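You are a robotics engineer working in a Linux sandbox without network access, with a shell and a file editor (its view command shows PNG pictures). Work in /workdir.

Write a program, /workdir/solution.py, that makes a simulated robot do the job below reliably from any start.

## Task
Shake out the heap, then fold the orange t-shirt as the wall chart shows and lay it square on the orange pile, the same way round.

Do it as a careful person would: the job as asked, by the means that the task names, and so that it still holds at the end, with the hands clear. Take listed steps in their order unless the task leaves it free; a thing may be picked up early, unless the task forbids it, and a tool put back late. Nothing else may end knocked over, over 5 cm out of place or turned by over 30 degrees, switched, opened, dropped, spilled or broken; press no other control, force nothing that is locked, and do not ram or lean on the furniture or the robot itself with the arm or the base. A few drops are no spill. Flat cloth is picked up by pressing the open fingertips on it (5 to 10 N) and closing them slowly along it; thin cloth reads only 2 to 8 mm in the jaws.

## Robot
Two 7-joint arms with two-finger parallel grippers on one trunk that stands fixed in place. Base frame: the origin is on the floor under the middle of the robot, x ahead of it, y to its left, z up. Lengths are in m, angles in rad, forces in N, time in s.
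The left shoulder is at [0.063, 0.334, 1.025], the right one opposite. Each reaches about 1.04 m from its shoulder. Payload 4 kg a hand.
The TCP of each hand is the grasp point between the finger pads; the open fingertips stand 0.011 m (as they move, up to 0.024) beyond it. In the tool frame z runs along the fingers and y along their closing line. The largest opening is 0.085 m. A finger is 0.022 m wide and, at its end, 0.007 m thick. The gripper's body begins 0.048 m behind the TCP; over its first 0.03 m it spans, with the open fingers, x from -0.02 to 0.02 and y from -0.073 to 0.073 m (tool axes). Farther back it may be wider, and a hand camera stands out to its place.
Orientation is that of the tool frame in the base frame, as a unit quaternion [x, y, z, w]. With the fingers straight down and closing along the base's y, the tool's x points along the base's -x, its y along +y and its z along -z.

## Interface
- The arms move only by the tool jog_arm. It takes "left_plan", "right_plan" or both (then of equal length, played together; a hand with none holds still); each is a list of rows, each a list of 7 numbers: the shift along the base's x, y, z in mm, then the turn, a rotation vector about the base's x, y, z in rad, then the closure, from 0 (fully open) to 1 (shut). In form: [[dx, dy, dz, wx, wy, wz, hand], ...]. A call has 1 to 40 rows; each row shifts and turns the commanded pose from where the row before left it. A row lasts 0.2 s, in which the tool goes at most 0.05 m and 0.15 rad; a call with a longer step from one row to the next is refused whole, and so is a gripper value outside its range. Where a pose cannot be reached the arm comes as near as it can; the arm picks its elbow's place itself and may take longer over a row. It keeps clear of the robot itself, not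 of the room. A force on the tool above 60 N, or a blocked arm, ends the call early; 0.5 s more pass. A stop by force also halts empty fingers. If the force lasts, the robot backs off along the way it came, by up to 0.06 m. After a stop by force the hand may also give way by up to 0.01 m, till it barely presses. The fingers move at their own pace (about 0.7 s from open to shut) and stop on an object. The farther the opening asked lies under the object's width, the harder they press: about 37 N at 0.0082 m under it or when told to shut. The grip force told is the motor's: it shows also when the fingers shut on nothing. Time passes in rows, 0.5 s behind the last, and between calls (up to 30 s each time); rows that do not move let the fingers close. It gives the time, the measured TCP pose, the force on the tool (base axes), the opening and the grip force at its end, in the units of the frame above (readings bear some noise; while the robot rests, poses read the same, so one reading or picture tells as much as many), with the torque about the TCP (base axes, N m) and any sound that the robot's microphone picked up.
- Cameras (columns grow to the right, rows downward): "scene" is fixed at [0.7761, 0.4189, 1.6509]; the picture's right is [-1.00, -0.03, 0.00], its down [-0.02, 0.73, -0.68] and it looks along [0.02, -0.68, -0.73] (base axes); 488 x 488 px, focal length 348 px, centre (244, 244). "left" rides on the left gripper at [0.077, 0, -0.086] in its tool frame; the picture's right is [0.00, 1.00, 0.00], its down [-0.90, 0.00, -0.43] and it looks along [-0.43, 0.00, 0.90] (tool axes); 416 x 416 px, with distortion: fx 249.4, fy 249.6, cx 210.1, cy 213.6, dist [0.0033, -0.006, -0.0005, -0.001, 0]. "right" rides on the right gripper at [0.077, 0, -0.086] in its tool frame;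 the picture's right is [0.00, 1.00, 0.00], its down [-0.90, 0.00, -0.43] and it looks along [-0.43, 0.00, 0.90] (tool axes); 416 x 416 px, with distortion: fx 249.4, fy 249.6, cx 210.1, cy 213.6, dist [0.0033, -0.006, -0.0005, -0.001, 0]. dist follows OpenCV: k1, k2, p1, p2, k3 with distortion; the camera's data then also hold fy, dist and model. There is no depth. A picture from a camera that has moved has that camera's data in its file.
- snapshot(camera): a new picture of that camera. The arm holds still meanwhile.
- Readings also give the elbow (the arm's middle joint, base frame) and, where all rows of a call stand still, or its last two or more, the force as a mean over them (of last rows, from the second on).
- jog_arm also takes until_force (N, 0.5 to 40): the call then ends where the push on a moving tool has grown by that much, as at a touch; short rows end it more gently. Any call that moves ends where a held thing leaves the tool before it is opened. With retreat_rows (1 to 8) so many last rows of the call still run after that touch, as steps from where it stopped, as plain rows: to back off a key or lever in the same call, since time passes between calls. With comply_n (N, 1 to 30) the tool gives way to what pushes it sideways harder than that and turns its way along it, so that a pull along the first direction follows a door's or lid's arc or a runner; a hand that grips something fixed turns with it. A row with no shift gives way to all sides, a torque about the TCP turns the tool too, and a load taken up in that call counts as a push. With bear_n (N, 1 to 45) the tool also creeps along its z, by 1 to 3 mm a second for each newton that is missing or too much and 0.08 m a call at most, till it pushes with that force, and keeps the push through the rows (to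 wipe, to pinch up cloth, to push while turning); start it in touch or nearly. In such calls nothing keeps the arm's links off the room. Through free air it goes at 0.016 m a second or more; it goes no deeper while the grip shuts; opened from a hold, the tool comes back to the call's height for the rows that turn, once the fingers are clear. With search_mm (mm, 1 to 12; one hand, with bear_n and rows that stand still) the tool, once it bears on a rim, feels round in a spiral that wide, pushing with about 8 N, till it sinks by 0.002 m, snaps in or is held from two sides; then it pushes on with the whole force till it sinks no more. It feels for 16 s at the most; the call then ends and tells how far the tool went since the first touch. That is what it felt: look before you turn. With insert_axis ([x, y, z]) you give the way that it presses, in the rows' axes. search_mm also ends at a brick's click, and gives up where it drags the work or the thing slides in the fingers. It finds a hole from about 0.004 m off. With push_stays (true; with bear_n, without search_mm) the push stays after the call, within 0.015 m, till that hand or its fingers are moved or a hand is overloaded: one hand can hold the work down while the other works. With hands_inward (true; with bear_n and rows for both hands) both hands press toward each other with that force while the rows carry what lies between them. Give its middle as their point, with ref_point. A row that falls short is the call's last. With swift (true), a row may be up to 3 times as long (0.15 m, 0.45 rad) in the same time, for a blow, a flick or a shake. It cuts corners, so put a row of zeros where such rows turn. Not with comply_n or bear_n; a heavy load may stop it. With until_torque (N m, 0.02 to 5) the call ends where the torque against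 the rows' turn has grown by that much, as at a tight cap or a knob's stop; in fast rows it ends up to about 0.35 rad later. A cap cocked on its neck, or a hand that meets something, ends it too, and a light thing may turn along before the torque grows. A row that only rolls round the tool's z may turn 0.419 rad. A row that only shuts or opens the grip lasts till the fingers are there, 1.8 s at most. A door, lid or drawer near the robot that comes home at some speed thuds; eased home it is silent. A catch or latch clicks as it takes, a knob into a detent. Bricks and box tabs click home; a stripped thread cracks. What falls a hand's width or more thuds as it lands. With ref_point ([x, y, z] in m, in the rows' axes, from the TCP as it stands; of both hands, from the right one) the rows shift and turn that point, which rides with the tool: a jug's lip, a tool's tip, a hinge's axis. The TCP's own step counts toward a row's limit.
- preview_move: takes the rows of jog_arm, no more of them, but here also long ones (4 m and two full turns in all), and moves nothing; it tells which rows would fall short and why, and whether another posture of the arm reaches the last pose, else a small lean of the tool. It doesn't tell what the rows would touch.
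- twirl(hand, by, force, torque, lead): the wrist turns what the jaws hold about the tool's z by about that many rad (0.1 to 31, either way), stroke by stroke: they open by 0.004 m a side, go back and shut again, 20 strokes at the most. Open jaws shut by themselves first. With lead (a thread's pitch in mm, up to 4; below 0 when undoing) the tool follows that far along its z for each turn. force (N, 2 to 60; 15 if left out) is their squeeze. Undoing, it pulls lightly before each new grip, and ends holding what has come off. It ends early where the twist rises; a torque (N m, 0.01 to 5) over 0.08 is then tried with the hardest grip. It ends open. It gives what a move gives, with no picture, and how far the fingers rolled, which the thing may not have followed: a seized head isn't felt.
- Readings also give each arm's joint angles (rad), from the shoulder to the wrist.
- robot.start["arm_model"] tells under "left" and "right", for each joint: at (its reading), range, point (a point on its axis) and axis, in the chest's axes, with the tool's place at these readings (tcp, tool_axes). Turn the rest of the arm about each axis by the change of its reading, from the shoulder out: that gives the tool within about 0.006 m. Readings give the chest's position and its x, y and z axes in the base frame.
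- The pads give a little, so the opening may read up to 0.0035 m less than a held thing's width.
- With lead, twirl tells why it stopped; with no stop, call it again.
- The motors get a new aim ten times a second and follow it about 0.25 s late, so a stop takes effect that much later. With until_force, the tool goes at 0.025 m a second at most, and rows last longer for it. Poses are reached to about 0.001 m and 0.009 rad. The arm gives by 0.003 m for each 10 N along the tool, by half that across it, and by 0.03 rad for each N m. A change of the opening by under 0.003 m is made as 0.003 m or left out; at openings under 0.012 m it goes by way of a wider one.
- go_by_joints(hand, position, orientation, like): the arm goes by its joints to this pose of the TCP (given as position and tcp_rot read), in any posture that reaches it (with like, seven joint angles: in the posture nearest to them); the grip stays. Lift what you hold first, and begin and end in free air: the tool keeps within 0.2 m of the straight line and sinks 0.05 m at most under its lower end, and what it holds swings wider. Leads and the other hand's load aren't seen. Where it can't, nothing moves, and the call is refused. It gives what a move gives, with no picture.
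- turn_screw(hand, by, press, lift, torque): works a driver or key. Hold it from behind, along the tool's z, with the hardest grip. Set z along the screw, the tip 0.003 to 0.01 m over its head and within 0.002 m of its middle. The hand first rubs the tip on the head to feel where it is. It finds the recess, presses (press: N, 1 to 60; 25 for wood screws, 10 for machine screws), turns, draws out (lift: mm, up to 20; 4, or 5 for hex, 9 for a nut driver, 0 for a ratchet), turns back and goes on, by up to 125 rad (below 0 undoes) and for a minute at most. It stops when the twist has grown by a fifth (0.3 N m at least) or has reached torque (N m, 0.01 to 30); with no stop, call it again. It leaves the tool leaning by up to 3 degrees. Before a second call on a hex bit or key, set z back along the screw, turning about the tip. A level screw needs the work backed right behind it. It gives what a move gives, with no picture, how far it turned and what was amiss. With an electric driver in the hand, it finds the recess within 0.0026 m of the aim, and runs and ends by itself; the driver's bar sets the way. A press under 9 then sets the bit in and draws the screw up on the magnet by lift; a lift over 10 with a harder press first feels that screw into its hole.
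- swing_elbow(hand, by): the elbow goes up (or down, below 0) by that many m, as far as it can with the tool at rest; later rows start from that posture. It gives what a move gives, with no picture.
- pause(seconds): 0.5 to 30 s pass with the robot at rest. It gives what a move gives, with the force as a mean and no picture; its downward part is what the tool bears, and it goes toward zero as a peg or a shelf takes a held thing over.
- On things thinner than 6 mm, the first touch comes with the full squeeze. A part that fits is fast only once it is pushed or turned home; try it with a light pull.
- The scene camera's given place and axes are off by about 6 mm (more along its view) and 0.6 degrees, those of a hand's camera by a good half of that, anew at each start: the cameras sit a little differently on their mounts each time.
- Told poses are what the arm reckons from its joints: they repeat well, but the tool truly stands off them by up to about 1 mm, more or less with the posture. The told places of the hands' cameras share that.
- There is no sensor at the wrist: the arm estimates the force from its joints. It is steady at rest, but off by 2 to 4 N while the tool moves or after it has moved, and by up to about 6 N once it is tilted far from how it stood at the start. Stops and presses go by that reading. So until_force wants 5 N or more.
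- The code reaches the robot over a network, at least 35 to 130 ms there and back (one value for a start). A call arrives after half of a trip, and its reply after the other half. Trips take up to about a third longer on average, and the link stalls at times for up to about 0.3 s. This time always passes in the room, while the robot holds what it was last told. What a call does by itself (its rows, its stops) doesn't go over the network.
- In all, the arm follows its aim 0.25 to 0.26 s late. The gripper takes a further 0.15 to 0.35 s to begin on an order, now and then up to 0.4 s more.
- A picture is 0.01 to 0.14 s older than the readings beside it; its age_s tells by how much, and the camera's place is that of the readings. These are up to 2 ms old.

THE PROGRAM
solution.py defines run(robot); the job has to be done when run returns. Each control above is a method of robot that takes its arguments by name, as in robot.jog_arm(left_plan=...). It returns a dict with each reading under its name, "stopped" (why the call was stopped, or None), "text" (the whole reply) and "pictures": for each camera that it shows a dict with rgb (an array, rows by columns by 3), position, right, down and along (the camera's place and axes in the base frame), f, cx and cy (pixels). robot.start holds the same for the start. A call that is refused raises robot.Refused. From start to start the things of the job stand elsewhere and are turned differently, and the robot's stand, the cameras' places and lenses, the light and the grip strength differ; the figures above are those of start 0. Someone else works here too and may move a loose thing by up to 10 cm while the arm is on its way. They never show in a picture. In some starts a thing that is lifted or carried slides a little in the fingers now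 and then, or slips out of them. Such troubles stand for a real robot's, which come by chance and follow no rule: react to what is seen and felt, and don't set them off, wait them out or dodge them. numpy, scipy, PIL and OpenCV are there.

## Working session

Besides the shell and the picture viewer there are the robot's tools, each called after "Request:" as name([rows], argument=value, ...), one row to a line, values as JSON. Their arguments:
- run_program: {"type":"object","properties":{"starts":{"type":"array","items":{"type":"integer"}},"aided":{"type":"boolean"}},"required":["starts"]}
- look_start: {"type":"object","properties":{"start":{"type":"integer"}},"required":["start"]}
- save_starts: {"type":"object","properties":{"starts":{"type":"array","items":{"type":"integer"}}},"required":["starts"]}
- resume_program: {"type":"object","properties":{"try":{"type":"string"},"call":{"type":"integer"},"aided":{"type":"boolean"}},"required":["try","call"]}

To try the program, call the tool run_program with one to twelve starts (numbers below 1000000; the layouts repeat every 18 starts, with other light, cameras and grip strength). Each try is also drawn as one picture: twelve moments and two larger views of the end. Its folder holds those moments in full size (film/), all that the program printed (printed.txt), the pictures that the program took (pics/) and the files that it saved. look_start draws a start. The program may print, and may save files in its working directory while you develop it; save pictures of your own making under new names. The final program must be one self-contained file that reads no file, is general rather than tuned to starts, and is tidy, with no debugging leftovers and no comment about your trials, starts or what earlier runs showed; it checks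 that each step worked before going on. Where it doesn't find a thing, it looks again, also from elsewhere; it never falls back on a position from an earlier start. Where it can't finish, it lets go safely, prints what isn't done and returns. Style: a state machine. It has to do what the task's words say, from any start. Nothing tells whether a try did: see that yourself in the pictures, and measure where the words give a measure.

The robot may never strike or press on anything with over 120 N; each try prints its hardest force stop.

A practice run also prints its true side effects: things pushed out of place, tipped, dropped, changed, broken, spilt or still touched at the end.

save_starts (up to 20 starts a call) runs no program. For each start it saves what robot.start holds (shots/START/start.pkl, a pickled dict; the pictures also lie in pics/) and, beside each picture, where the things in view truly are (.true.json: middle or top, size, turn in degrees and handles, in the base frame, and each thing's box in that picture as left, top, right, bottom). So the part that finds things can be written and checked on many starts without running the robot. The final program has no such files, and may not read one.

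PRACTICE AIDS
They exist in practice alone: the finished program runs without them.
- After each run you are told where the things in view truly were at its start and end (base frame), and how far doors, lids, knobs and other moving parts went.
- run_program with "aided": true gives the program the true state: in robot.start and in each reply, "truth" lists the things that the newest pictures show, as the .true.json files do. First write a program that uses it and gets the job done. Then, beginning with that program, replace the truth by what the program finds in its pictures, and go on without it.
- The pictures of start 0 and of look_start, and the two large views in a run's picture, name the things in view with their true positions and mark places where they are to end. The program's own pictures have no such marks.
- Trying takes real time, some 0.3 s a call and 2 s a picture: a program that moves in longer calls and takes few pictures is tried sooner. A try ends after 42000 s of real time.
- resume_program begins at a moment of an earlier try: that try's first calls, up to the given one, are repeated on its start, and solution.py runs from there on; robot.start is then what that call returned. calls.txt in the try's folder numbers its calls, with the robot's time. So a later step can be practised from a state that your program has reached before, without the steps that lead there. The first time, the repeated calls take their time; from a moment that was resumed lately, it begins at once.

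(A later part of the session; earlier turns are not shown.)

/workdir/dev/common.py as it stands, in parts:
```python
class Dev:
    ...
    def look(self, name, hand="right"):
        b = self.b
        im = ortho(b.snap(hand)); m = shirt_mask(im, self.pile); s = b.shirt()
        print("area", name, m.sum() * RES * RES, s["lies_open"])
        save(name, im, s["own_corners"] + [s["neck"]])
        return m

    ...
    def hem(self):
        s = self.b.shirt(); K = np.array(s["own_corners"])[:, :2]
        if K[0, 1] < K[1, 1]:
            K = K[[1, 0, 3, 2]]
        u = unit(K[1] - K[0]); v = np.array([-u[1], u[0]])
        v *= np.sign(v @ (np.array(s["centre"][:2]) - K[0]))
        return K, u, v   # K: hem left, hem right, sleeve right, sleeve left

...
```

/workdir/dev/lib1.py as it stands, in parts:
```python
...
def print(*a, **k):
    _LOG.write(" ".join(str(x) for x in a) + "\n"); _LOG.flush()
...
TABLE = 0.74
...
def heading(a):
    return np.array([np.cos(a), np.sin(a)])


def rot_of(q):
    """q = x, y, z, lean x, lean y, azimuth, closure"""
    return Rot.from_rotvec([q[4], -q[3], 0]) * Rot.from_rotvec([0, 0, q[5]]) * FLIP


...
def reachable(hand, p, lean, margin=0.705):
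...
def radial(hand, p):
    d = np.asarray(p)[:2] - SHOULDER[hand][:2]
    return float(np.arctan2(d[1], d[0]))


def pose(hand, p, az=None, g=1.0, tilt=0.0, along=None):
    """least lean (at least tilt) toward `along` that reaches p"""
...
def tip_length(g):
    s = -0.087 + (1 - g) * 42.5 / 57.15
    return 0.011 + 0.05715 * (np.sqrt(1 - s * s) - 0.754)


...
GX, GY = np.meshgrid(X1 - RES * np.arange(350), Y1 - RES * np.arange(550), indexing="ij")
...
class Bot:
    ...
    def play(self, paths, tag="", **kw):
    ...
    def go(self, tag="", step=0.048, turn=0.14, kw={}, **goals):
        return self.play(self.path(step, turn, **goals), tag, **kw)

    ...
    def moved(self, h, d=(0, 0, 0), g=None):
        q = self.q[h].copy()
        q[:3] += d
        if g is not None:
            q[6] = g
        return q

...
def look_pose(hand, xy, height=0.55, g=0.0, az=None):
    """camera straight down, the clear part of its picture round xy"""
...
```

View /workdir/tmp/a.png

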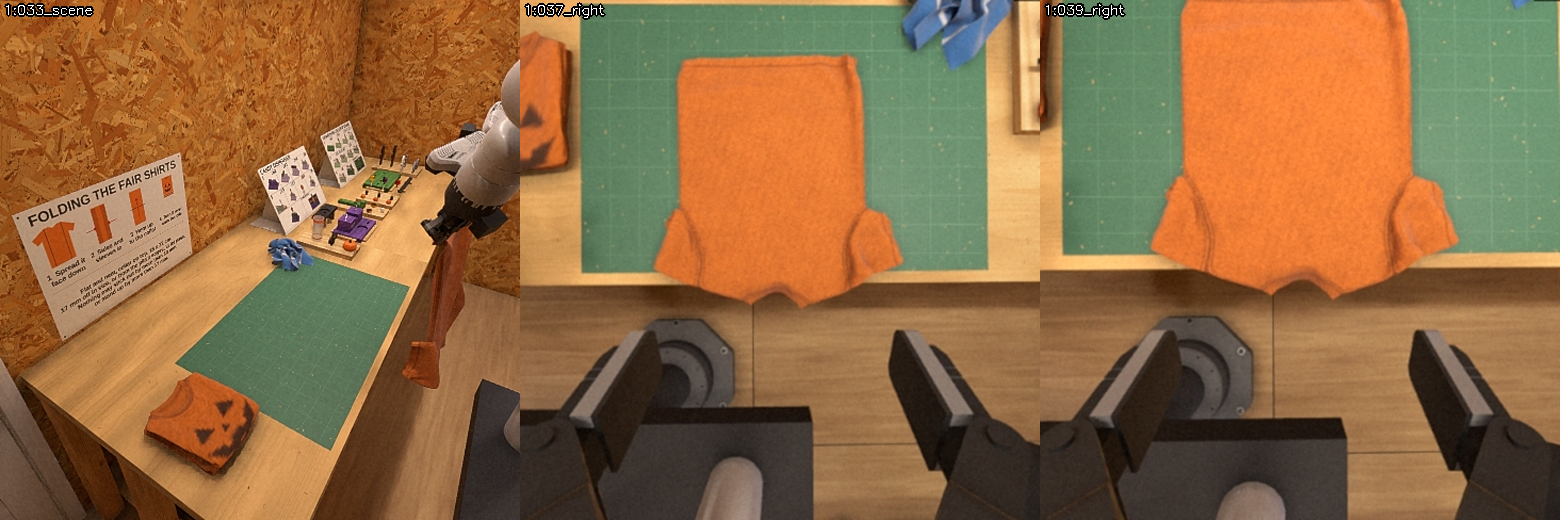

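```bash
cd /workdir; cat dev/lib1.py; cat dev/common.py; cat dev/e5.py; ls runs
```

```text
import time, json
import numpy as np
import cv2
from scipy.spatial.transform import Rotation as Rot

_LOG = open("log.txt", "w")
def print(*a, **k):
    _LOG.write(" ".join(str(x) for x in a) + "\n"); _LOG.flush()
print("wall", time.strftime("%H:%M:%S"))
HANDS = ("left", "right")
TABLE = 0.74
SHOULDER = {"left": np.array([0.063, 0.334, 1.025]), "right": np.array([0.063, -0.334, 1.025])}
UPPER, FORE, WRIST = 0.4208, 0.3143, 0.3095
FLIP = Rot.from_rotvec([np.pi, 0, 0])


def unit(v):
    v = np.asarray(v, float)
    return v / (np.linalg.norm(v) + 1e-12)


def heading(a):
    return np.array([np.cos(a), np.sin(a)])


def rot_of(q):
    """q = x, y, z, lean x, lean y, azimuth, closure"""
    return Rot.from_rotvec([q[4], -q[3], 0]) * Rot.from_rotvec([0, 0, q[5]]) * FLIP


def state_of(pos, quat, g, near_az):
    R = Rot.from_quat(quat)
    z = R.apply([0, 0, 1])
    lean = unit(z[:2]) * np.arctan2(np.linalg.norm(z[:2]), -z[2])
    x = (Rot.from_rotvec([lean[1], -lean[0], 0]).inv() * R).apply([1, 0, 0])
    az = near_az + (np.arctan2(x[1], x[0]) - near_az + np.pi) % (2 * np.pi) - np.pi
    return np.array([*pos, *lean, az, g], float)


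def reachable(hand, p, lean, margin=0.705):
    t = np.linalg.norm(lean)
    z = np.array([*(unit(lean) * np.sin(t)), -np.cos(t)])
    w = np.asarray(p) - WRIST * z - SHOULDER[hand]
    d = np.linalg.norm(w)
    if d > margin or d < 0.27:
        return False
    u = w / d
    up = unit(np.array([0, 0, 1.0]) - u * u[2])
    a = np.arccos((FORE ** 2 + d * d - UPPER ** 2) / (2 * FORE * d))
    fore = u * np.cos(a) - up * np.sin(a)
    return np.arccos(fore @ z) < 1.88


def radial(hand, p):
    d = np.asarray(p)[:2] - SHOULDER[hand][:2]
    return float(np.arctan2(d[1], d[0]))


def pose(hand, p, az=None, g=1.0, tilt=0.0, along=None):
    """least lean (at least tilt) toward `along` that reaches p"""
    az = radial(hand, p) if az is None else az
    along = az if along is None else along
    for t in np.arange(tilt, 1.7, 0.02):
        if reachable(hand, p, heading(along) * t):
            return np.array([*p, *(heading(along) * t), az, g], float)
    print("UNREACHABLE", hand, p, az)
    return np.array([*p, *(heading(along) * 0.9), az, g], float)


def tip_length(g):
    s = -0.087 + (1 - g) * 42.5 / 57.15
    return 0.011 + 0.05715 * (np.sqrt(1 - s * s) - 0.754)


def project(p, P):
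    d = P - np.asarray(p["position"])
    z = d @ np.asarray(p["along"]); x = d @ np.asarray(p["right"]) / z; y = d @ np.asarray(p["down"]) / z
    if "dist" in p:
        k1, k2, p1, p2, k3 = p["dist"]; r2 = np.minimum(x * x + y * y, 3); k = 1 + k1 * r2 + k2 * r2 ** 2 + k3 * r2 ** 3
        x, y = x * k + 2 * p1 * x * y + p2 * (r2 + 2 * x * x), y * k + p1 * (r2 + 2 * y * y) + 2 * p2 * x * y
    return np.stack([p["f"] * x + p["cx"], p.get("fy", p["f"]) * y + p["cy"]], -1)


X1, Y1, RES = 1.0, 0.2, 0.002
GX, GY = np.meshgrid(X1 - RES * np.arange(350), Y1 - RES * np.arange(550), indexing="ij")


def ortho(p, z=TABLE + 0.004):
    uv = project(p, np.stack([GX, GY, np.full_like(GX, z)], -1)).astype(np.float32) - 0.5
    return cv2.remap(p["rgb"], uv[..., 0], uv[..., 1], cv2.INTER_LINEAR)


class Bot:
    def __init__(self, robot):
        self.r = robot
        self.last = robot.start
        self.q = {}
        for h in HANDS:
            w = robot.start[h + "_grip_width"]
            j = robot.start[h + "_joint angles"]
            near = radial(h, robot.start[h + "_position"]) + (j[6] if h == "right" else -j[6])
            self.q[h] = state_of(robot.start[h + "_position"], robot.start[h + "_tcp_rot"], 1.0 if w < 0.015 else max(0, 1 - w / 0.0852), near)
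        self.t0 = time.time()
        self.truth = robot.start.get("truth")
        self.n = 0

    def sync(self, hands=HANDS):
        for h in hands:
            self.q[h] = state_of(self.last[h + "_position"], self.last[h + "_tcp_rot"], self.q[h][6], self.q[h][5])

    def log(self, tag, hands):
        L = self.last
        self.n += 1
        print("#%d [%6.1f real %6.1f sim] %s" % (self.n, time.time() - self.t0, L["clock"], tag), flush=True)
        for line in L["text"].split("\n"):
            if not line.startswith(("clock", "left_", "right_", "chest")) and "joints allow" not in line:
                print("      !", line[:250])
        for h in hands:
            print("      ", h[0], L[h + "_position"], "err", np.round(np.array(L[h + "_position"]) - self.q[h][:3], 3), "F", L[h + "_ft_force"], "w", L[h + "_grip_width"], "q", np.round(L[h + "_joint angles"], 1), flush=True)

    def play(self, paths, tag="", **kw):
        n = len(next(iter(paths.values())))
        for a in range(0, n, 40):
            args = {}
            for h, path in paths.items():
                rows = []
                for q in path[a:a + 40]:
                    rows.append([*((q[:3] - self.q[h][:3]) * 1000), *(rot_of(q) * rot_of(self.q[h]).inv()).as_rotvec(), min(1, max(0, q[6]))])
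                    self.q[h] = np.array(q, float)
                args[h + "_plan"] = [[float(v) for v in r] for r in rows]
            self.last = self.r.jog_arm(**args, **kw)
            self.log(tag, paths.keys())
            if self.last["stopped"] or kw.get("bear_n") or kw.get("until_force") or "out of reach" in self.last["text"]:
                self.sync(paths.keys())
            if self.last["stopped"]:
                break
        return self.last

    def path(self, step=0.048, turn=0.14, **goals):
        cur = {h: self.q[h] for h in goals}
        out = {h: [] for h in goals}
        for k in range(max(len(w) for w in goals.values())):
            nxt = {h: np.asarray(ws[min(k, len(ws) - 1)], float) for h, ws in goals.items()}
            n = 1
            for h in goals:
                d = nxt[h] - cur[h]
                ang = sum((rot_of(cur[h] + d * (i + 1) / 8) * rot_of(cur[h] + d * i / 8).inv()).magnitude() for i in range(8))
                n = max(n, int(np.ceil(np.linalg.norm(d[:3]) / step - 1e-6)), int(np.ceil(ang * 1.03 / turn - 1e-6)))
            for h in goals:
                out[h] += [cur[h] + (nxt[h] - cur[h]) * i / n for i in range(1, n + 1)]
            cur = nxt
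        return out

    def go(self, tag="", step=0.048, turn=0.14, kw={}, **goals):
        return self.play(self.path(step, turn, **goals), tag, **kw)

    def snap(self, cam):
        r = self.r.snapshot(camera=cam)
        self.n += 1
        self.truth = r.get("truth") or self.truth
        s = self.shirt()
        print("#%d   snap" % self.n, cam, {k: s[k] for k in ("own_corners", "neck", "lies_open", "top_z")} if s else None, flush=True)
        return r["pictures"][cam]

    def shirt(self):
        return next((t for t in self.truth or [] if t["name"] == "orange t-shirt"), None)

    def moved(self, h, d=(0, 0, 0), g=None):
        q = self.q[h].copy()
        q[:3] += d
        if g is not None:
            q[6] = g
        return q

    def pinch(self, targets, g=0.4, z=TABLE, force=7, high=0.08, rows=5):
        """targets: hand -> (xy, az)"""
        goals = {}
        for h, (xy, az) in targets.items():
            q = pose(h, [*xy, z + 0.022], az, g)
            zt = rot_of(q).apply([0, 0, 1])
            t = np.linalg.norm(q[3:5])
            q[:3] = np.array([*xy, z + 0.007 + 0.011 * np.sin(t)]) - zt * tip_length(g)
            up = q.copy(); up[2] += high
            goals[h] = [up, q]
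        self.go("to pinch", **goals)
        self.play({h: [self.moved(h, g=v) for v in [g, g] + list(np.linspace(g, 1, rows + 1)[1:])] for h in targets}, "pinch", bear_n=force)


def shirt_mask(im, pile=None):
    f = cv2.GaussianBlur(im.astype(np.float32), (0, 0), 0.8) + 1
    rg = np.log(f[..., 0] / f[..., 1])
    rg -= np.median(rg[(rg < -0.1) & (f[..., 1] > f[..., 2]) & (f[..., 1] > 30)])
    m = (rg > 0.8) & (f[..., 0] > 45) & (GX > 0.395) & (GY > -0.82)
    if pile is not None:
        c, a = np.array(pile["centre"]), np.radians(pile["yaw"])
        u = (GX - c[0]) * np.cos(a) + (GY - c[1]) * np.sin(a); v = -(GX - c[0]) * np.sin(a) + (GY - c[1]) * np.cos(a)
        m &= ~((abs(u) < 0.13) & (abs(v) < 0.15)) & (GY < -0.1)
    m = cv2.morphologyEx(m.astype(np.uint8), cv2.MORPH_OPEN, np.ones((3, 3), np.uint8))
    m = cv2.morphologyEx(m, cv2.MORPH_CLOSE, np.ones((7, 7), np.uint8))
    n, lab, st, _ = cv2.connectedComponentsWithStats(m)
    return lab == 1 + np.argmax(st[1:, 4])


def save(name, im, pts=(), mask=None):
    im = im.copy()
    if mask is not None:
        cs, _ = cv2.findContours(mask.astype(np.uint8), cv2.RETR_EXTERNAL, cv2.CHAIN_APPROX_NONE)
        cv2.drawContours(im, cs, -1, (255, 255, 255), 1)
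    for i, p in enumerate(pts):
        c = (int((Y1 - p[1]) / RES), int((X1 - p[0]) / RES))
        cv2.circle(im, c, 3, (0, 255, 255), -1); cv2.putText(im, str(i), (c[0] + 4, c[1]), 0, 0.4, (0, 255, 255), 1)
    cv2.imwrite(name + ".png", im[..., ::-1])


def look_pose(hand, xy, height=0.55, g=0.0, az=None):
    """camera straight down, the clear part of its picture round xy"""
    az = 0.0 if az is None else az
    q = np.array([0, 0, 0, *(heading(az) * 0.445), az, g])
    cam = np.array([*(np.asarray(xy) - heading(az) * height * 0.33), TABLE + height])
    q[:3] = cam - rot_of(q).apply([0.077, 0, -0.086])
    return q


def tip_of(mask, tip, inset=0.018):
    P = np.stack([GX[mask], GY[mask]], -1)
    near = P[np.linalg.norm(P - tip, axis=1) < 0.05]
    return tip + unit(near.mean(0) - tip) * inset


def extreme(mask, direction, inset=0.018):
    P = np.stack([GX[mask], GY[mask]], -1)
    return tip_of(mask, P[np.argmax(P @ direction)], inset)


def shake(b, hands, kind):
    if kind == 0:
        seq = [(0, 0, 0.1), (0, 0, -0.04), (0, 0, 0.1), (0, 0, -0.04), (0, 0, 0.1), (0, 0, -0.04), (0, 0, 0)]
    else:
        seq = [(-0.14, 0, 0), (-0.14, 0, 0), (0, 0, 0), (0.0, 0, 0), (-0.14, 0, 0), (-0.14, 0, 0), (0, 0, 0)]
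    b.play({h: [b.moved(h, d) for d in seq] for h in hands}, "shake", swift=True)


def air(hand, p, az, tilt=0.0, g=1.0):
    return pose(hand, p, az, g, tilt, radial(hand, p))


def at_tip(hand, xy, z, az, g, along=None, tilt=0.0):
    """pose whose lowest fingertip corner is at height z over xy"""
    q = pose(hand, [*xy, z + 0.022], az, g, tilt, along)
    t = np.linalg.norm(q[3:5])
    q[:3] = np.array([*xy, z + 0.011 * np.sin(t)]) - rot_of(q).apply([0, 0, 1]) * tip_length(g)
    return q

class Dev:
    def __init__(self, robot):
        self.b = b = Bot(robot)
        self.LOOK = look_pose("right", (0.61, -0.40))
        self.park = pose("left", [0.5, 0.02, 0.95], -0.9, 0.4, 0.3)
        self.pile = dict(centre=[0.7, 0.2, 0], yaw=0)

    def look(self, name, hand="right"):
        b = self.b
        im = ortho(b.snap(hand)); m = shirt_mask(im, self.pile); s = b.shirt()
        print("area", name, m.sum() * RES * RES, s["lies_open"])
        save(name, im, s["own_corners"] + [s["neck"]])
        return m

    def away(self, hands, g=None):
        b = self.b
        b.go("away", **{h: [b.moved(h, (0, 0, 0.08), g=g), self.LOOK if h == "right" else self.park] for h in hands})

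    def release(self, hands, g=0.4):
        b = self.b
        b.go("release", **{h: [b.moved(h, g=(1 + g) / 2), b.moved(h, g=g), b.moved(h, g=g), b.moved(h, g=g), b.moved(h, (0, 0, 0.08), g=g), self.LOOK if h == "right" else self.park] for h in hands})

    def hem(self):
        s = self.b.shirt(); K = np.array(s["own_corners"])[:, :2]
        if K[0, 1] < K[1, 1]:
            K = K[[1, 0, 3, 2]]
        u = unit(K[1] - K[0]); v = np.array([-u[1], u[0]])
        v *= np.sign(v @ (np.array(s["centre"][:2]) - K[0]))
        return K, u, v   # K: hem left, hem right, sleeve right, sleeve left

    def spread(self, yc=-0.39, xh=0.785):
        b = self.b
        K, u, v = self.hem()
        A, B = K[0] + 0.016 * (u + v), K[1] + 0.016 * (v - u)
        b.pinch({"left": (A, radial("left", A)), "right": (B, radial("right", B) + 0.3)}, g=0.45)
        d = np.linalg.norm(A - B) - 0.008
        turn = (-np.pi / 2 - np.arctan2(*(B - A)[::-1]) + np.pi) % (2 * np.pi) - np.pi
        az = {h: b.q[h][5] + turn for h in HANDS}
        side = {"left": 1, "right": -1}
        def both(x, z, tilt):
            return {h: air(h, [x, yc + side[h] * d / 2, z], az[h], tilt) for h in HANDS}
        up = {h: air(h, b.q[h][:3] + [-0.03, 0, 0.12], b.q[h][5]) for h in HANDS}
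        W = [up, both(0.5, 1.24, 0.6), both(0.345, 1.23, 0.6)]
        b.go("lift", **{h: [w[h] for w in W] for h in HANDS})
        b.snap("scene")
        end = {h: at_tip(h, [xh - 0.016, yc + side[h] * d / 2], TABLE + 0.004, az[h], 1.0) for h in HANDS}
        W = [both(0.345, 0.99, 0.4), both(0.58, 0.80, 0.2), end]
        b.go("drag", **{h: [w[h] for w in W] for h in HANDS})
        self.release(HANDS, 0.45)

def run(robot):
    D = Dev(robot)
    D.spread()
    D.look("s0")
    D.b.go("close", right=[look_pose("right", (0.55, -0.39), 0.45)])
    D.look("s1")
002_start0
003_start0
003_start1
003_start2
003_start3
003_start4
003_start5
004_start0
004_start1
004_start10
004_start11
004_start2
004_start3
004_start4
004_start5
004_start6
004_start7
004_start8
004_start9
005_start1
006_start18
006_start19
006_start20
006_start21
006_start22
006_start23
006_start24
006_start25
006_start26
006_start27
006_start28
006_start29
007_start1
```

```bash
cd /workdir; cat dev/e4.py; cat mont.py crop.py; cat runs/007_start1/calls.txt; ls runs/007_start1 runs/007_start1/pics
```

```text
def run(robot):
    b = Bot(robot)
    var = int(robot.start["pictures"]["scene"]["f"] * 10) % 2 if robot.start.get("clock") == 0 else 0
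    LOOK = look_pose("right", (0.635, -0.40))
    park = pose("left", [0.5, 0.02, 0.95], -0.9, 0.4, 0.3)
    pile = [t for t in robot.start["truth"] if t["name"].startswith("folded")][0]
    def look(name, hand="right"):
        im = ortho(b.snap(hand)); m = shirt_mask(im, pile); s = b.shirt()
        print("area", name, m.sum() * RES * RES, s["lies_open"])
        save(name, im, s["own_corners"] + [s["neck"]])
        return m
    def release(hands, g=0.4):
        b.go("release", **{h: [b.moved(h, g=(1 + g) / 2), b.moved(h, g=g), b.moved(h, g=g), b.moved(h, g=g), b.moved(h, (0, 0, 0.08), g=g), LOOK if h == "right" else park] for h in hands})
    if robot.start.get("clock") != 0:
        return folds(b, look, release)
    print("var", var)

    def cycle(A, B, x0, x1, z0, g=0.4, mid=-0.39, wide=0.56, low=None):
        if np.linalg.norm(A - SHOULDER["left"][:2]) > np.linalg.norm(B - SHOULDER["left"][:2]):
            A, B = B, A
        print("pair", A, B)
        b.pinch({"left": (A, radial("left", A)), "right": (B, radial("right", B))}, g=g)
        d = np.linalg.norm(A - B)
        turn = (-np.pi / 2 - np.arctan2(*(B - A)[::-1]) + np.pi) % (2 * np.pi) - np.pi
        az = {h: b.q[h][5] + turn for h in HANDS}
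        def both(x, z, d, tilt):
            m = min(mid, -0.18 - d / 2)
            return {"left": air("left", [x, m + d / 2, z], az["left"], tilt), "right": air("right", [x, m - d / 2, z], az["right"], tilt)}
        up = {h: air(h, b.q[h][:3] + [0, 0, 0.2], b.q[h][5]) for h in HANDS}
        zs = max(1.17, z0 + 0.02)
        gg = both(0.64, zs, d - 0.01, 0.9)
        b.go("lift", **{h: [up[h], gg[h]] for h in HANDS})
        w = (min(wide, d + 0.2) - d) / 2 + 0.01
        b.go("stretch", kw=dict(until_force=6), left=[b.moved("left", (0, w, 0))], right=[b.moved("right", (0, -w, 0))])
        d = np.linalg.norm(b.q["left"][:3] - b.q["right"][:3])
        print("taut", d, b.last["left_ft_force"], b.last["right_ft_force"])
        d -= 0.015
        gg = both(0.64, zs, d, 0.9)
        b.play({h: [b.q[h] * [0, 0, 0, 1, 1, 1, 1] + np.r_[gg[h][:3] + dd, 0, 0, 0, 0] for dd in np.array([(0, 0, 0), (-0.14, 0, 0), (-0.14, 0, 0), (0, 0, 0), (0.0, 0, 0), (-0.14, 0, 0), (-0.14, 0, 0), (0, 0, 0)])] for h in HANDS}, "shake", swift=True)
        g0, g1 = both(x0, z0, d, 0.9), both(x1, 0.772, d, 0.0)
        b.go("hang", **{h: [g0[h]] for h in HANDS})
        b.snap("scene")
        if low:
            g2, g3 = both(x0, low, d, 0.0), both(x1 - 0.03, low, d, 0.0)
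            b.go("lay", **{h: [g2[h], g3[h], g1[h]] for h in HANDS})
        else:
            b.go("lay", **{h: [g1[h]] for h in HANDS})
        release(HANDS, g)

    b.go("look", right=[LOOK], left=[park])
    m = look("o0")
    P = np.stack([GX[m], GY[m]], -1); c = P.mean(0)
    far = P[np.argmax(np.linalg.norm(P - c, axis=1) - (P[:, 0] < 0.45))]
    b.pinch({"right": (extreme(m, unit(far - c), 0.012), 0.0)}, high=0.12, g=0.6)
    b.go("lift", right=[b.moved("right", (0, 0, 0.1)), pose("right", [0.62, -0.22, 1.27], 0.0, tilt=0.6)])
    shake(b, ["right"], 0)
    b.go("lay", right=[pose("right", [0.56, -0.66, 0.775], 0.0)])
    release(["right"])
    m = look("o1")
    A, B = extreme(m, np.array([0, 1.0]), 0.012), extreme(m, np.array([0, -1.0]), 0.014)
    cycle(A, B, 0.76, 0.46, 1.10, g=0.55)
    m = look("o2")
    K = np.array(b.shirt()["own_corners"])[:, :2]
    if min(K[0, 0], K[1, 0]) < 0.58:
        A = extreme(m, np.array([1.0, 0]), 0.012)
        ends = [extreme(m, unit([-0.5, 1]), 0.012), extreme(m, unit([-0.5, -1]), 0.012)]
        cycle(A, max(ends, key=lambda e: np.linalg.norm(e - A)), 0.76, 0.46, 1.10, g=0.55)
        m = look("o3")
    def hem():
        s = b.shirt(); K = np.array(s["own_corners"])[:, :2]
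        u = unit(K[1] - K[0]); v = np.array([-u[1], u[0]])
        v *= np.sign(v @ (np.array(s["centre"][:2]) - K[0]))
        return K[0] + 0.012 * (u + v), K[1] + 0.012 * (v - u), u, v
    A, B, u, v = hem()
    if var == 0:
        cycle(A, B, 0.41, 0.82, 1.21, g=0.6, mid=-0.37, wide=0.33)
        look("o4")
        A, B, u, v = hem()
        n = np.array(b.shirt()["neck"][:2])
        A, B = n + 0.115 * u - 0.025 * v, n - 0.115 * u - 0.025 * v
        A[0] = max(A[0], 0.415); B[0] = max(B[0], 0.415)
        cycle(A, B, 0.82, 0.43, 1.19, g=0.6, mid=-0.37, wide=0.27)
        look("o5")
    else:
        cycle(A, B, 0.85, 0.43, 1.21, g=0.6, mid=-0.37, wide=0.33)
        look("o4")
        A, B, u, v = hem()
        cycle(A, B, 0.33, 0.83, 1.21, g=0.6, mid=-0.37, wide=0.33, low=0.95)
        look("o5")
    print("wall", time.strftime("%H:%M:%S"))


def edge_pinch(b, targets, g=0.62, force=7):
    """targets: hand -> (inner finger's xy, unit vector outward, az)"""
    w = (1 - g) * 0.0852
    goals = {}
    for h, (xy, out, az) in targets.items():
        q = at_tip(h, xy + out * w / 2, TABLE + 0.006, az, g)
        up = q.copy(); up[2] += 0.06
        goals[h] = [up, q]
    b.go("to pinch", **goals)
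    b.snap("right")
    b.play({h: [b.moved(h, (*(-t[1] * w / 2 * s), 0), g + (1 - g) * s) for s in [0, 0, .2, .4, .6, .8, 1]] for h, t in targets.items()}, "pinch", bear_n=force)


def fold(b, targets, g=0.62):
    """targets: hand -> (inner finger's xy, outward, az, distance from the fold line)"""
    edge_pinch(b, {h: t[:3] for h, t in targets.items()}, g)
    b.snap("right")
    paths = {}
    for h, (xy, out, az, r) in targets.items():
        paths[h] = [at_tip(h, xy - out * (r * (1 - np.cos(a)) - 0.012 * a / np.pi), TABLE + 0.004 + 0.008 * a / np.pi + 0.75 * r * np.sin(a), az, 1.0) for a in np.linspace(0, np.pi, 11)[1:]]
    b.go("fold up", **{h: p[:5] for h, p in paths.items()})
    b.snap("right"); b.snap("scene")
    b.go("fold down", **{h: p[5:] for h, p in paths.items()})
    b.snap("right")
    b.go("open", **{h: [b.moved(h, (*(-targets[h][1] * 0.017 * s), 0), 1 - 0.4 * s) for s in (0.33, 0.66, 1, 1)] for h in targets})
    b.snap("right")


def folds(b, look, release):
    look("f0")
    K = np.array(b.shirt()["own_corners"])[:, :2]
    u = unit(K[1] - K[0]); v = np.array([u[1], -u[0]])
    print(K, u, v)
    az = np.arctan2(-v[1], -v[0])
    fold(b, {"right": (K[1] - u * 0.034 + v * 0.014, u, az, 0.031)})
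    release(["right"], 0.6)
    look("f1")
    S = K[3] + u * 0.045 - v * 0.025
    fold(b, {"right": (K[0] + u * 0.034 + v * 0.014, -u, az, 0.031), "left": (S, -u, az, 0.10)})
    release(HANDS, 0.6)
    look("f2")
    b.go("close look", right=[look_pose("right", (0.62, -0.36), 0.42)])
    look("f3")
    b.snap("scene")
    print("wall", time.strftime("%H:%M:%S"))
import sys,glob,cv2,numpy as np
from PIL import Image
# usage: mont.py out width cols files...
out,size,cols=sys.argv[1],int(sys.argv[2]),int(sys.argv[3])
ims=[]
for f in sys.argv[4:]:
    try: im=np.array(Image.open(f).convert('RGB'))
    except Exception: im=np.zeros((10,20,3),np.uint8)
    h,w=im.shape[:2]; s=size/w
    c=cv2.resize(im,(size,int(h*s)),interpolation=cv2.INTER_CUBIC if s>1 else cv2.INTER_AREA)
    parts=f.split('/'); lab=(parts[1].split('start')[-1]+':' if parts[0]=='runs' else '')+parts[-1][:-4]
    cv2.putText(c,lab,(3,14),0,0.45,(0,0,0),3); cv2.putText(c,lab,(3,14),0,0.45,(255,255,255),1)
    ims.append(c)
while len(ims)%cols: ims.append(np.zeros((5,size,3),np.uint8))
rows=[]
for i in range(0,len(ims),cols):
    H=max(a.shape[0] for a in ims[i:i+cols])
    rows.append(np.hstack([np.vstack([a,np.zeros((H-a.shape[0],size,3),np.uint8)]) for a in ims[i:i+cols]]))
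Image.fromarray(np.vstack(rows)).save(out)
import sys,numpy as np,cv2
from PIL import Image
# crop ortho pictures to the mat: crop.py out scale cols files
out,sc,cols=sys.argv[1],float(sys.argv[2]),int(sys.argv[3])
ims=[]
for f in sys.argv[4:]:
    try: im=np.array(Image.open(f).convert('RGB'))[60:325,160:480]
    except Exception: im=np.zeros((265,320,3),np.uint8)
    c=cv2.resize(im,None,fx=sc,fy=sc,interpolation=cv2.INTER_CUBIC if sc>1 else cv2.INTER_AREA)
    parts=f.split('/'); lab=(parts[1].split('start')[-1]+':' if parts[0]=='runs' else '')+parts[-1][:-4]
    cv2.putText(c,lab,(3,14),0,0.45,(0,0,0),3); cv2.putText(c,lab,(3,14),0,0.45,(255,255,255),1)
    ims.append(c)
while len(ims)%cols: ims.append(np.zeros_like(ims[0]))
Image.fromarray(np.vstack([np.hstack(ims[i:i+cols]) for i in range(0,len(ims),cols)])).save(out)
1 5.9 s jog_arm
2 6.0 s snapshot
3 8.7 s jog_arm
4 12.2 s jog_arm
5 15.6 s jog_arm
6 18.4 s jog_arm
7 22.0 s jog_arm
8 26.5 s jog_arm
9 26.6 s snapshot
10 30.0 s jog_arm
11 39.2 s jog_arm
12 42.5 s jog_arm
13 44.8 s jog_arm
14 45.7 s jog_arm
15 49.2 s jog_arm
16 49.3 s snapshot
17 52.5 s jog_arm
18 57.2 s jog_arm
19 57.3 s snapshot
20 60.8 s jog_arm
21 70.9 s jog_arm
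22 75.1 s jog_arm
23 75.2 s snapshot
24 79.6 s jog_arm
25 86.1 s jog_arm
26 86.2 s snapshot
27 87.5 s jog_arm
28 87.6 s snapshot
runs/007_start1:
calls.txt
film
film.png
log.txt
pics
printed.txt
s0.png
s1.png
solution.py

runs/007_start1/pics:
028_right.json
028_right.png
033_scene.json
033_scene.png
037_right.json
037_right.png
039_right.json
039_right.png
```

```bash
cd /workdir; python mont.py /tmp/a.png 520 3 runs/007_start1/pics/039_right.png runs/007_start1/pics/033_scene.png start0/pics/000_scene.png; python crop.py /tmp/b.png 1.0 4 runs/006_start{20,25,22,27,23,28,21,24}/o5.png; cat runs/007_start1/log.txt | cut -c1-200
```

```text
wall 22:24:19
#1 [   4.4 real   60.8 sim] to pinch
       l [0.7662, -0.2784, 0.7698] err [0.001 0.    0.001] F [1.1, -0.7, 3.8] w 0.0484 q [ 0.8  1.4  0.2  0.8 -0.9  0.1  0.7]
       r [0.7459, -0.5656, 0.7694] err [-0. -0. -0.] F [-0.8, 0.4, -1.1] w 0.0464 q [-0.3  1.2  0.   0.6 -0.1  1.2  0.3]
#2 [  70.2 real   70.9 sim] pinch
       l [0.7778, -0.2922, 0.7649] err [ 0.013 -0.014 -0.004] F [-2.2, 0.2, 9.9] w 0.0032 q [ 0.8  1.4  0.3  0.6 -0.9  0.2  0.6]
       r [0.7491, -0.5628, 0.7664] err [ 0.003  0.002 -0.003] F [1.5, 3.5, 6.9] w 0.004 q [-0.3  1.3  0.   0.6 -0.1  1.2  0.3]
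#3 [ 104.4 real   75.1 sim] lift
       l [0.3447, -0.2527, 1.2226] err [-0.     0.003 -0.007] F [1.2, -2.2, 2.2] w 0.0032 q [ 1.5  0.5  0.8  1.  -0.5  1.3 -0.3]
       r [0.3415, -0.5269, 1.2228] err [-0.003 -0.002 -0.007] F [-1.4, 1.7, -3.7] w 0.004 q [-0.4 -0.3  0.1  1.7  0.1  1.2  0.6]
#4   snap scene {'own_corners': [[0.348, -0.261, 1.191], [0.36, -0.531, 1.215], [0.328, -0.57, 0.898], [0.329, -0.233, 0.885]], 'neck': [0.28, -0.411, 0.822], 'lies_open': 0.23, 'top_z': 1.227}
#5 [ 138.7 real   79.6 sim] drag
       l [0.7545, -0.2454, 0.7673] err [-0.     0.    -0.002] F [-0.3, -3.3, 7.4] w 0.0032 q [ 0.9  1.3  0.5  0.7 -0.7  0.4  0.3]
       r [0.7656, -0.5271, 0.7665] err [-0.001 -0.002 -0.003] F [-3.3, 2.9, 4.9] w 0.004 q [-0.3  1.3  0.1  0.6 -0.1  1.2  0.4]
#6 [ 162.0 real   86.1 sim] release
       l [0.5008, 0.0226, 0.9411] err [ 0.001  0.003 -0.009] F [-0.1, -0.8, 1.2] w 0.0499 q [ 0.9  0.5  0.5  1.7 -0.4  0.8  0.7]
       r [0.3939, -0.4035, 1.1718] err [-0.002 -0.004 -0.007] F [-0.3, -0.2, -0.8] w 0.0848 q [-0.3 -0.2  0.   1.8 -0.1  1.2  0.3]
#7   snap right {'own_corners': [[0.78, -0.244, 0.742], [0.781, -0.538, 0.753], [0.431, -0.61, 0.745], [0.431, -0.232, 0.745]], 'neck': [0.386, -0.401, 0.716], 'lies_open': 0.9, 'top_z': 0.776}
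area s0 0.12906399999999998 0.9
#8 [ 163.6 real   87.5 sim] close
       r [0.3677, -0.3943, 1.0722] err [-0.001 -0.004 -0.007] F [-1.6, -0.8, -1.6] w 0.0848 q [-0.3 -0.3  0.   2.1 -0.1  0.9  0.4]
#9   snap right {'own_corners': [[0.78, -0.244, 0.742], [0.781, -0.538, 0.753], [0.431, -0.61, 0.745], [0.431, -0.232, 0.745]], 'neck': [0.386, -0.401, 0.716], 'lies_open': 0.9, 'top_z': 0.776}
area s1 0.12712 0.9
```

View /tmp/a.png

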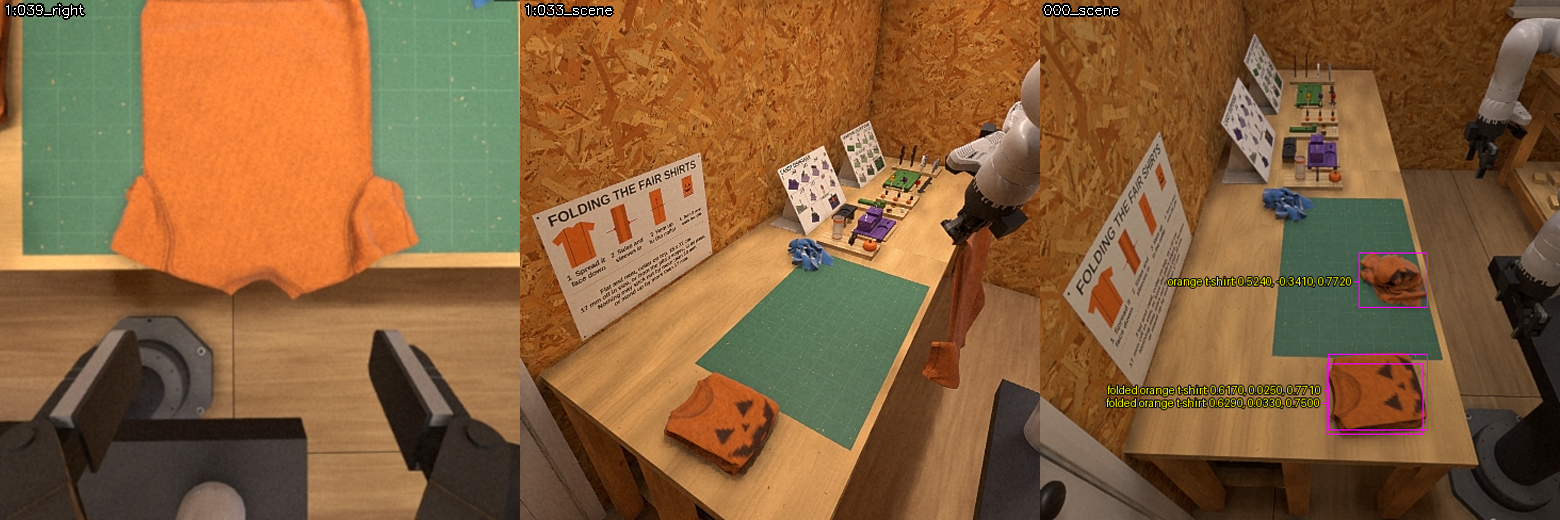

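View /tmp/b.png

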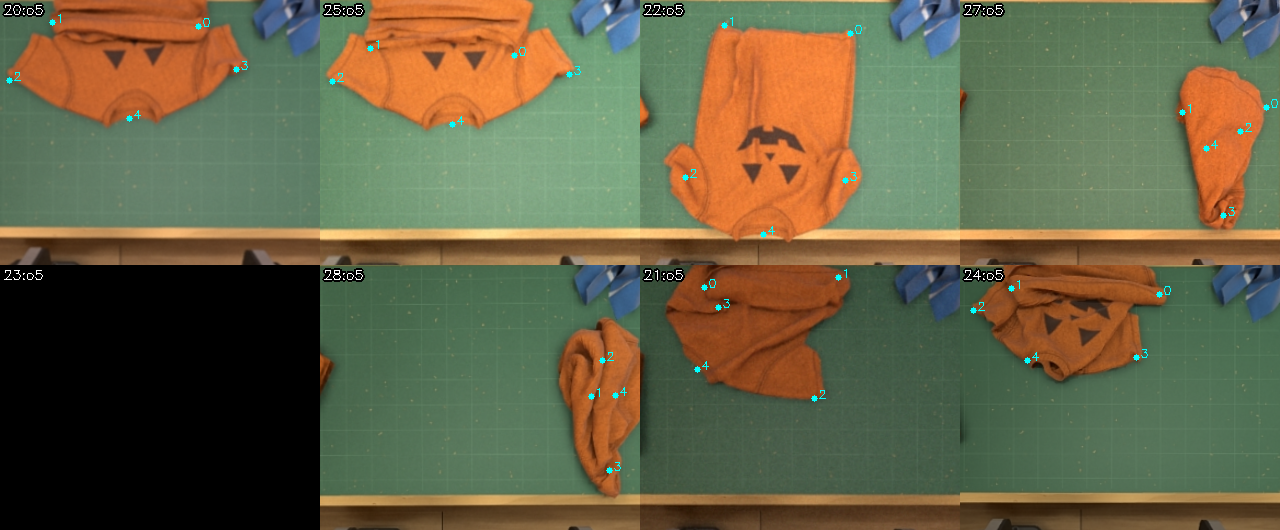

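```bash
cd /workdir; cat >> dev/common.py <<'EOF'


def tip_pose(hand, tip, lean, az, g, along=None):
    """pose whose fingertips' middle is at tip, leaning by `lean` and as little more as its reach needs"""
    tip = np.asarray(tip, float)
    along = heading(radial(hand, tip) if along is None else along)
    for t in np.arange(0, 1.4, 0.02):
        q = np.array([0, 0, 0, *(np.asarray(lean) + along * t), az, g], float)
        q[:3] = tip - rot_of(q).apply([0, 0, 1]) * tip_length(g)
        if reachable(hand, q[:3], q[3:5], 0.712):
            return q
    print("UNREACHABLE", hand, tip, lean)
    return q


def fold_edge(b, hand, edge, out, r_edge, inset=0.018, w=0.036, lean_end=0.8, z_end=0.014, snap=None, extra=0.0):
    """edge: xy of the cloth's edge; r_edge: its distance from the fold line"""
    g = 1 - w / 0.0852
    az = np.arctan2(out[1], out[0]) + np.pi / 2
    az = (az + np.pi / 2) % np.pi - np.pi / 2
    inner = edge - out * inset
    q = tip_pose(hand, [*(inner + out * w / 2), TABLE + 0.010], -out * 0.09, az, g, az)
    up = q.copy(); up[2] += 0.06
    b.go("to pinch", **{hand: [up, q]})
    b.play({hand: [b.moved(hand, (*(-out * w / 2 * s), 0), g + (1 - g) * s) for s in [0, 0, .2, .4, .6, .8, 1]]}, "pinch", bear_n=6)
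    r = r_edge - inset
    path = []
    for s in np.linspace(0, 1, 11)[1:]:
        a = s * np.pi
        path.append(tip_pose(hand, [*(inner - out * (r * (1 - np.cos(a)) + (extra - 0.006) * s)), TABLE + 0.004 + z_end * s + 0.7 * r * np.sin(a)], out * (lean_end * s - 0.09 * (1 - s)), az, 1.0, az))
    if snap:
        b.go("fold up", **{hand: path[:5]})
        b.snap(snap); b.snap(hand)
        b.go("fold down", **{hand: path[5:]})
        b.snap(snap); b.snap(hand)
    else:
        b.go("fold", **{hand: path})
    back = -rot_of(b.q[hand]).apply([0, 0, 1])
    side = np.array([*(-out), 0])
    b.go("let go", **{hand: [b.moved(hand, g=0.9), b.moved(hand, g=0.8), b.moved(hand, g=0.8), b.moved(hand, side * 0.015 + [0, 0, 0.003], g=0.8), b.moved(hand, side * 0.03 + [0, 0, 0.012], g=0.8), b.moved(hand, side * 0.04 + [0, 0, 0.08], g=0.8)]})
EOF
cat > dev/e6.py <<'EOF'

def run(robot):
    D = Dev(robot); b = D.b
    D.LOOK = look_pose("right", (0.60, -0.39), 0.48)
    K, u, v = D.hem()      # u: left -> right along the hem, v: hem -> collar
    b.go("look", right=[D.LOOK], left=[pose("left", [0.62, 0.08, 0.86], -1.57, 0.0, 0.75)])
    m = D.look("f0")
    P = np.stack([GX[m], GY[m]], -1)
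    U, V = (P - K[0]) @ u, (P - K[0]) @ v
    def ext(v0, v1):
        k = (V > v0) & (V < v1)
        return U[k].min(), U[k].max()
    mid = np.mean(ext(0.05, 0.2))
    print("body", ext(0.01, 0.03), ext(0.05, 0.2), ext(0.29, 0.32), mid)
    for side, i in ((-1, 0), (1, 1)):
        for name, vv, snap in (("sleeve", 0.305, "left"), ("hem", 0.025, None)):
            e = ext(vv - 0.01, vv + 0.01)[i]
            fold_edge(b, "right", K[0] + u * e + v * vv, u * side, abs(e - mid) - 0.092, snap=snap if side < 0 else None)
            b.go("look", right=[D.LOOK])
            D.look("f%d%s" % (i + 1, name))
EOF
cat dev/lib1.py dev/common.py dev/e6.py > solution.py
```

```text
(no output)
```

Request:
resume_program(try="007_start1", call=28, aided=true)

```text
start 1: the program ran to its end; ended at 146 s after 31 calls; force stops 0; side effects: none; picture: runs/008_start1/film.png
truly, at the start (base frame, m): orange t-shirt middle [0.521, -0.337, 0.775], its own corners (two of the hem, then the upper outer ends) [[0.528, -0.293, 0.741], [0.548, -0.343, 0.742], [0.531, -0.453, 0.741], [0.463, -0.297, 0.741]], the middle of its top edge [0.52, -0.367, 0.796], 18% lying open; pumpkin lid middle [0.686, -0.865, 0.777], turned -90.0 degrees; folded orange t-shirt middle [0.701, 0.025, 0.771], turned -87.0 degrees
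truly, at the end (base frame, m): orange t-shirt middle [0.56, -0.414, 0.745], its own corners (two of the hem, then the upper outer ends) [[0.786, -0.303, 0.755], [0.781, -0.537, 0.753], [0.431, -0.61, 0.745], [0.433, -0.344, 0.755]], the middle of its top edge [0.389, -0.402, 0.715], 75% lying open; folded orange t-shirt middle [0.701, 0.025, 0.771], turned -87.0 degrees; folded orange t-shirt middle [0.712, 0.031, 0.75], turned -89.0 degrees
```

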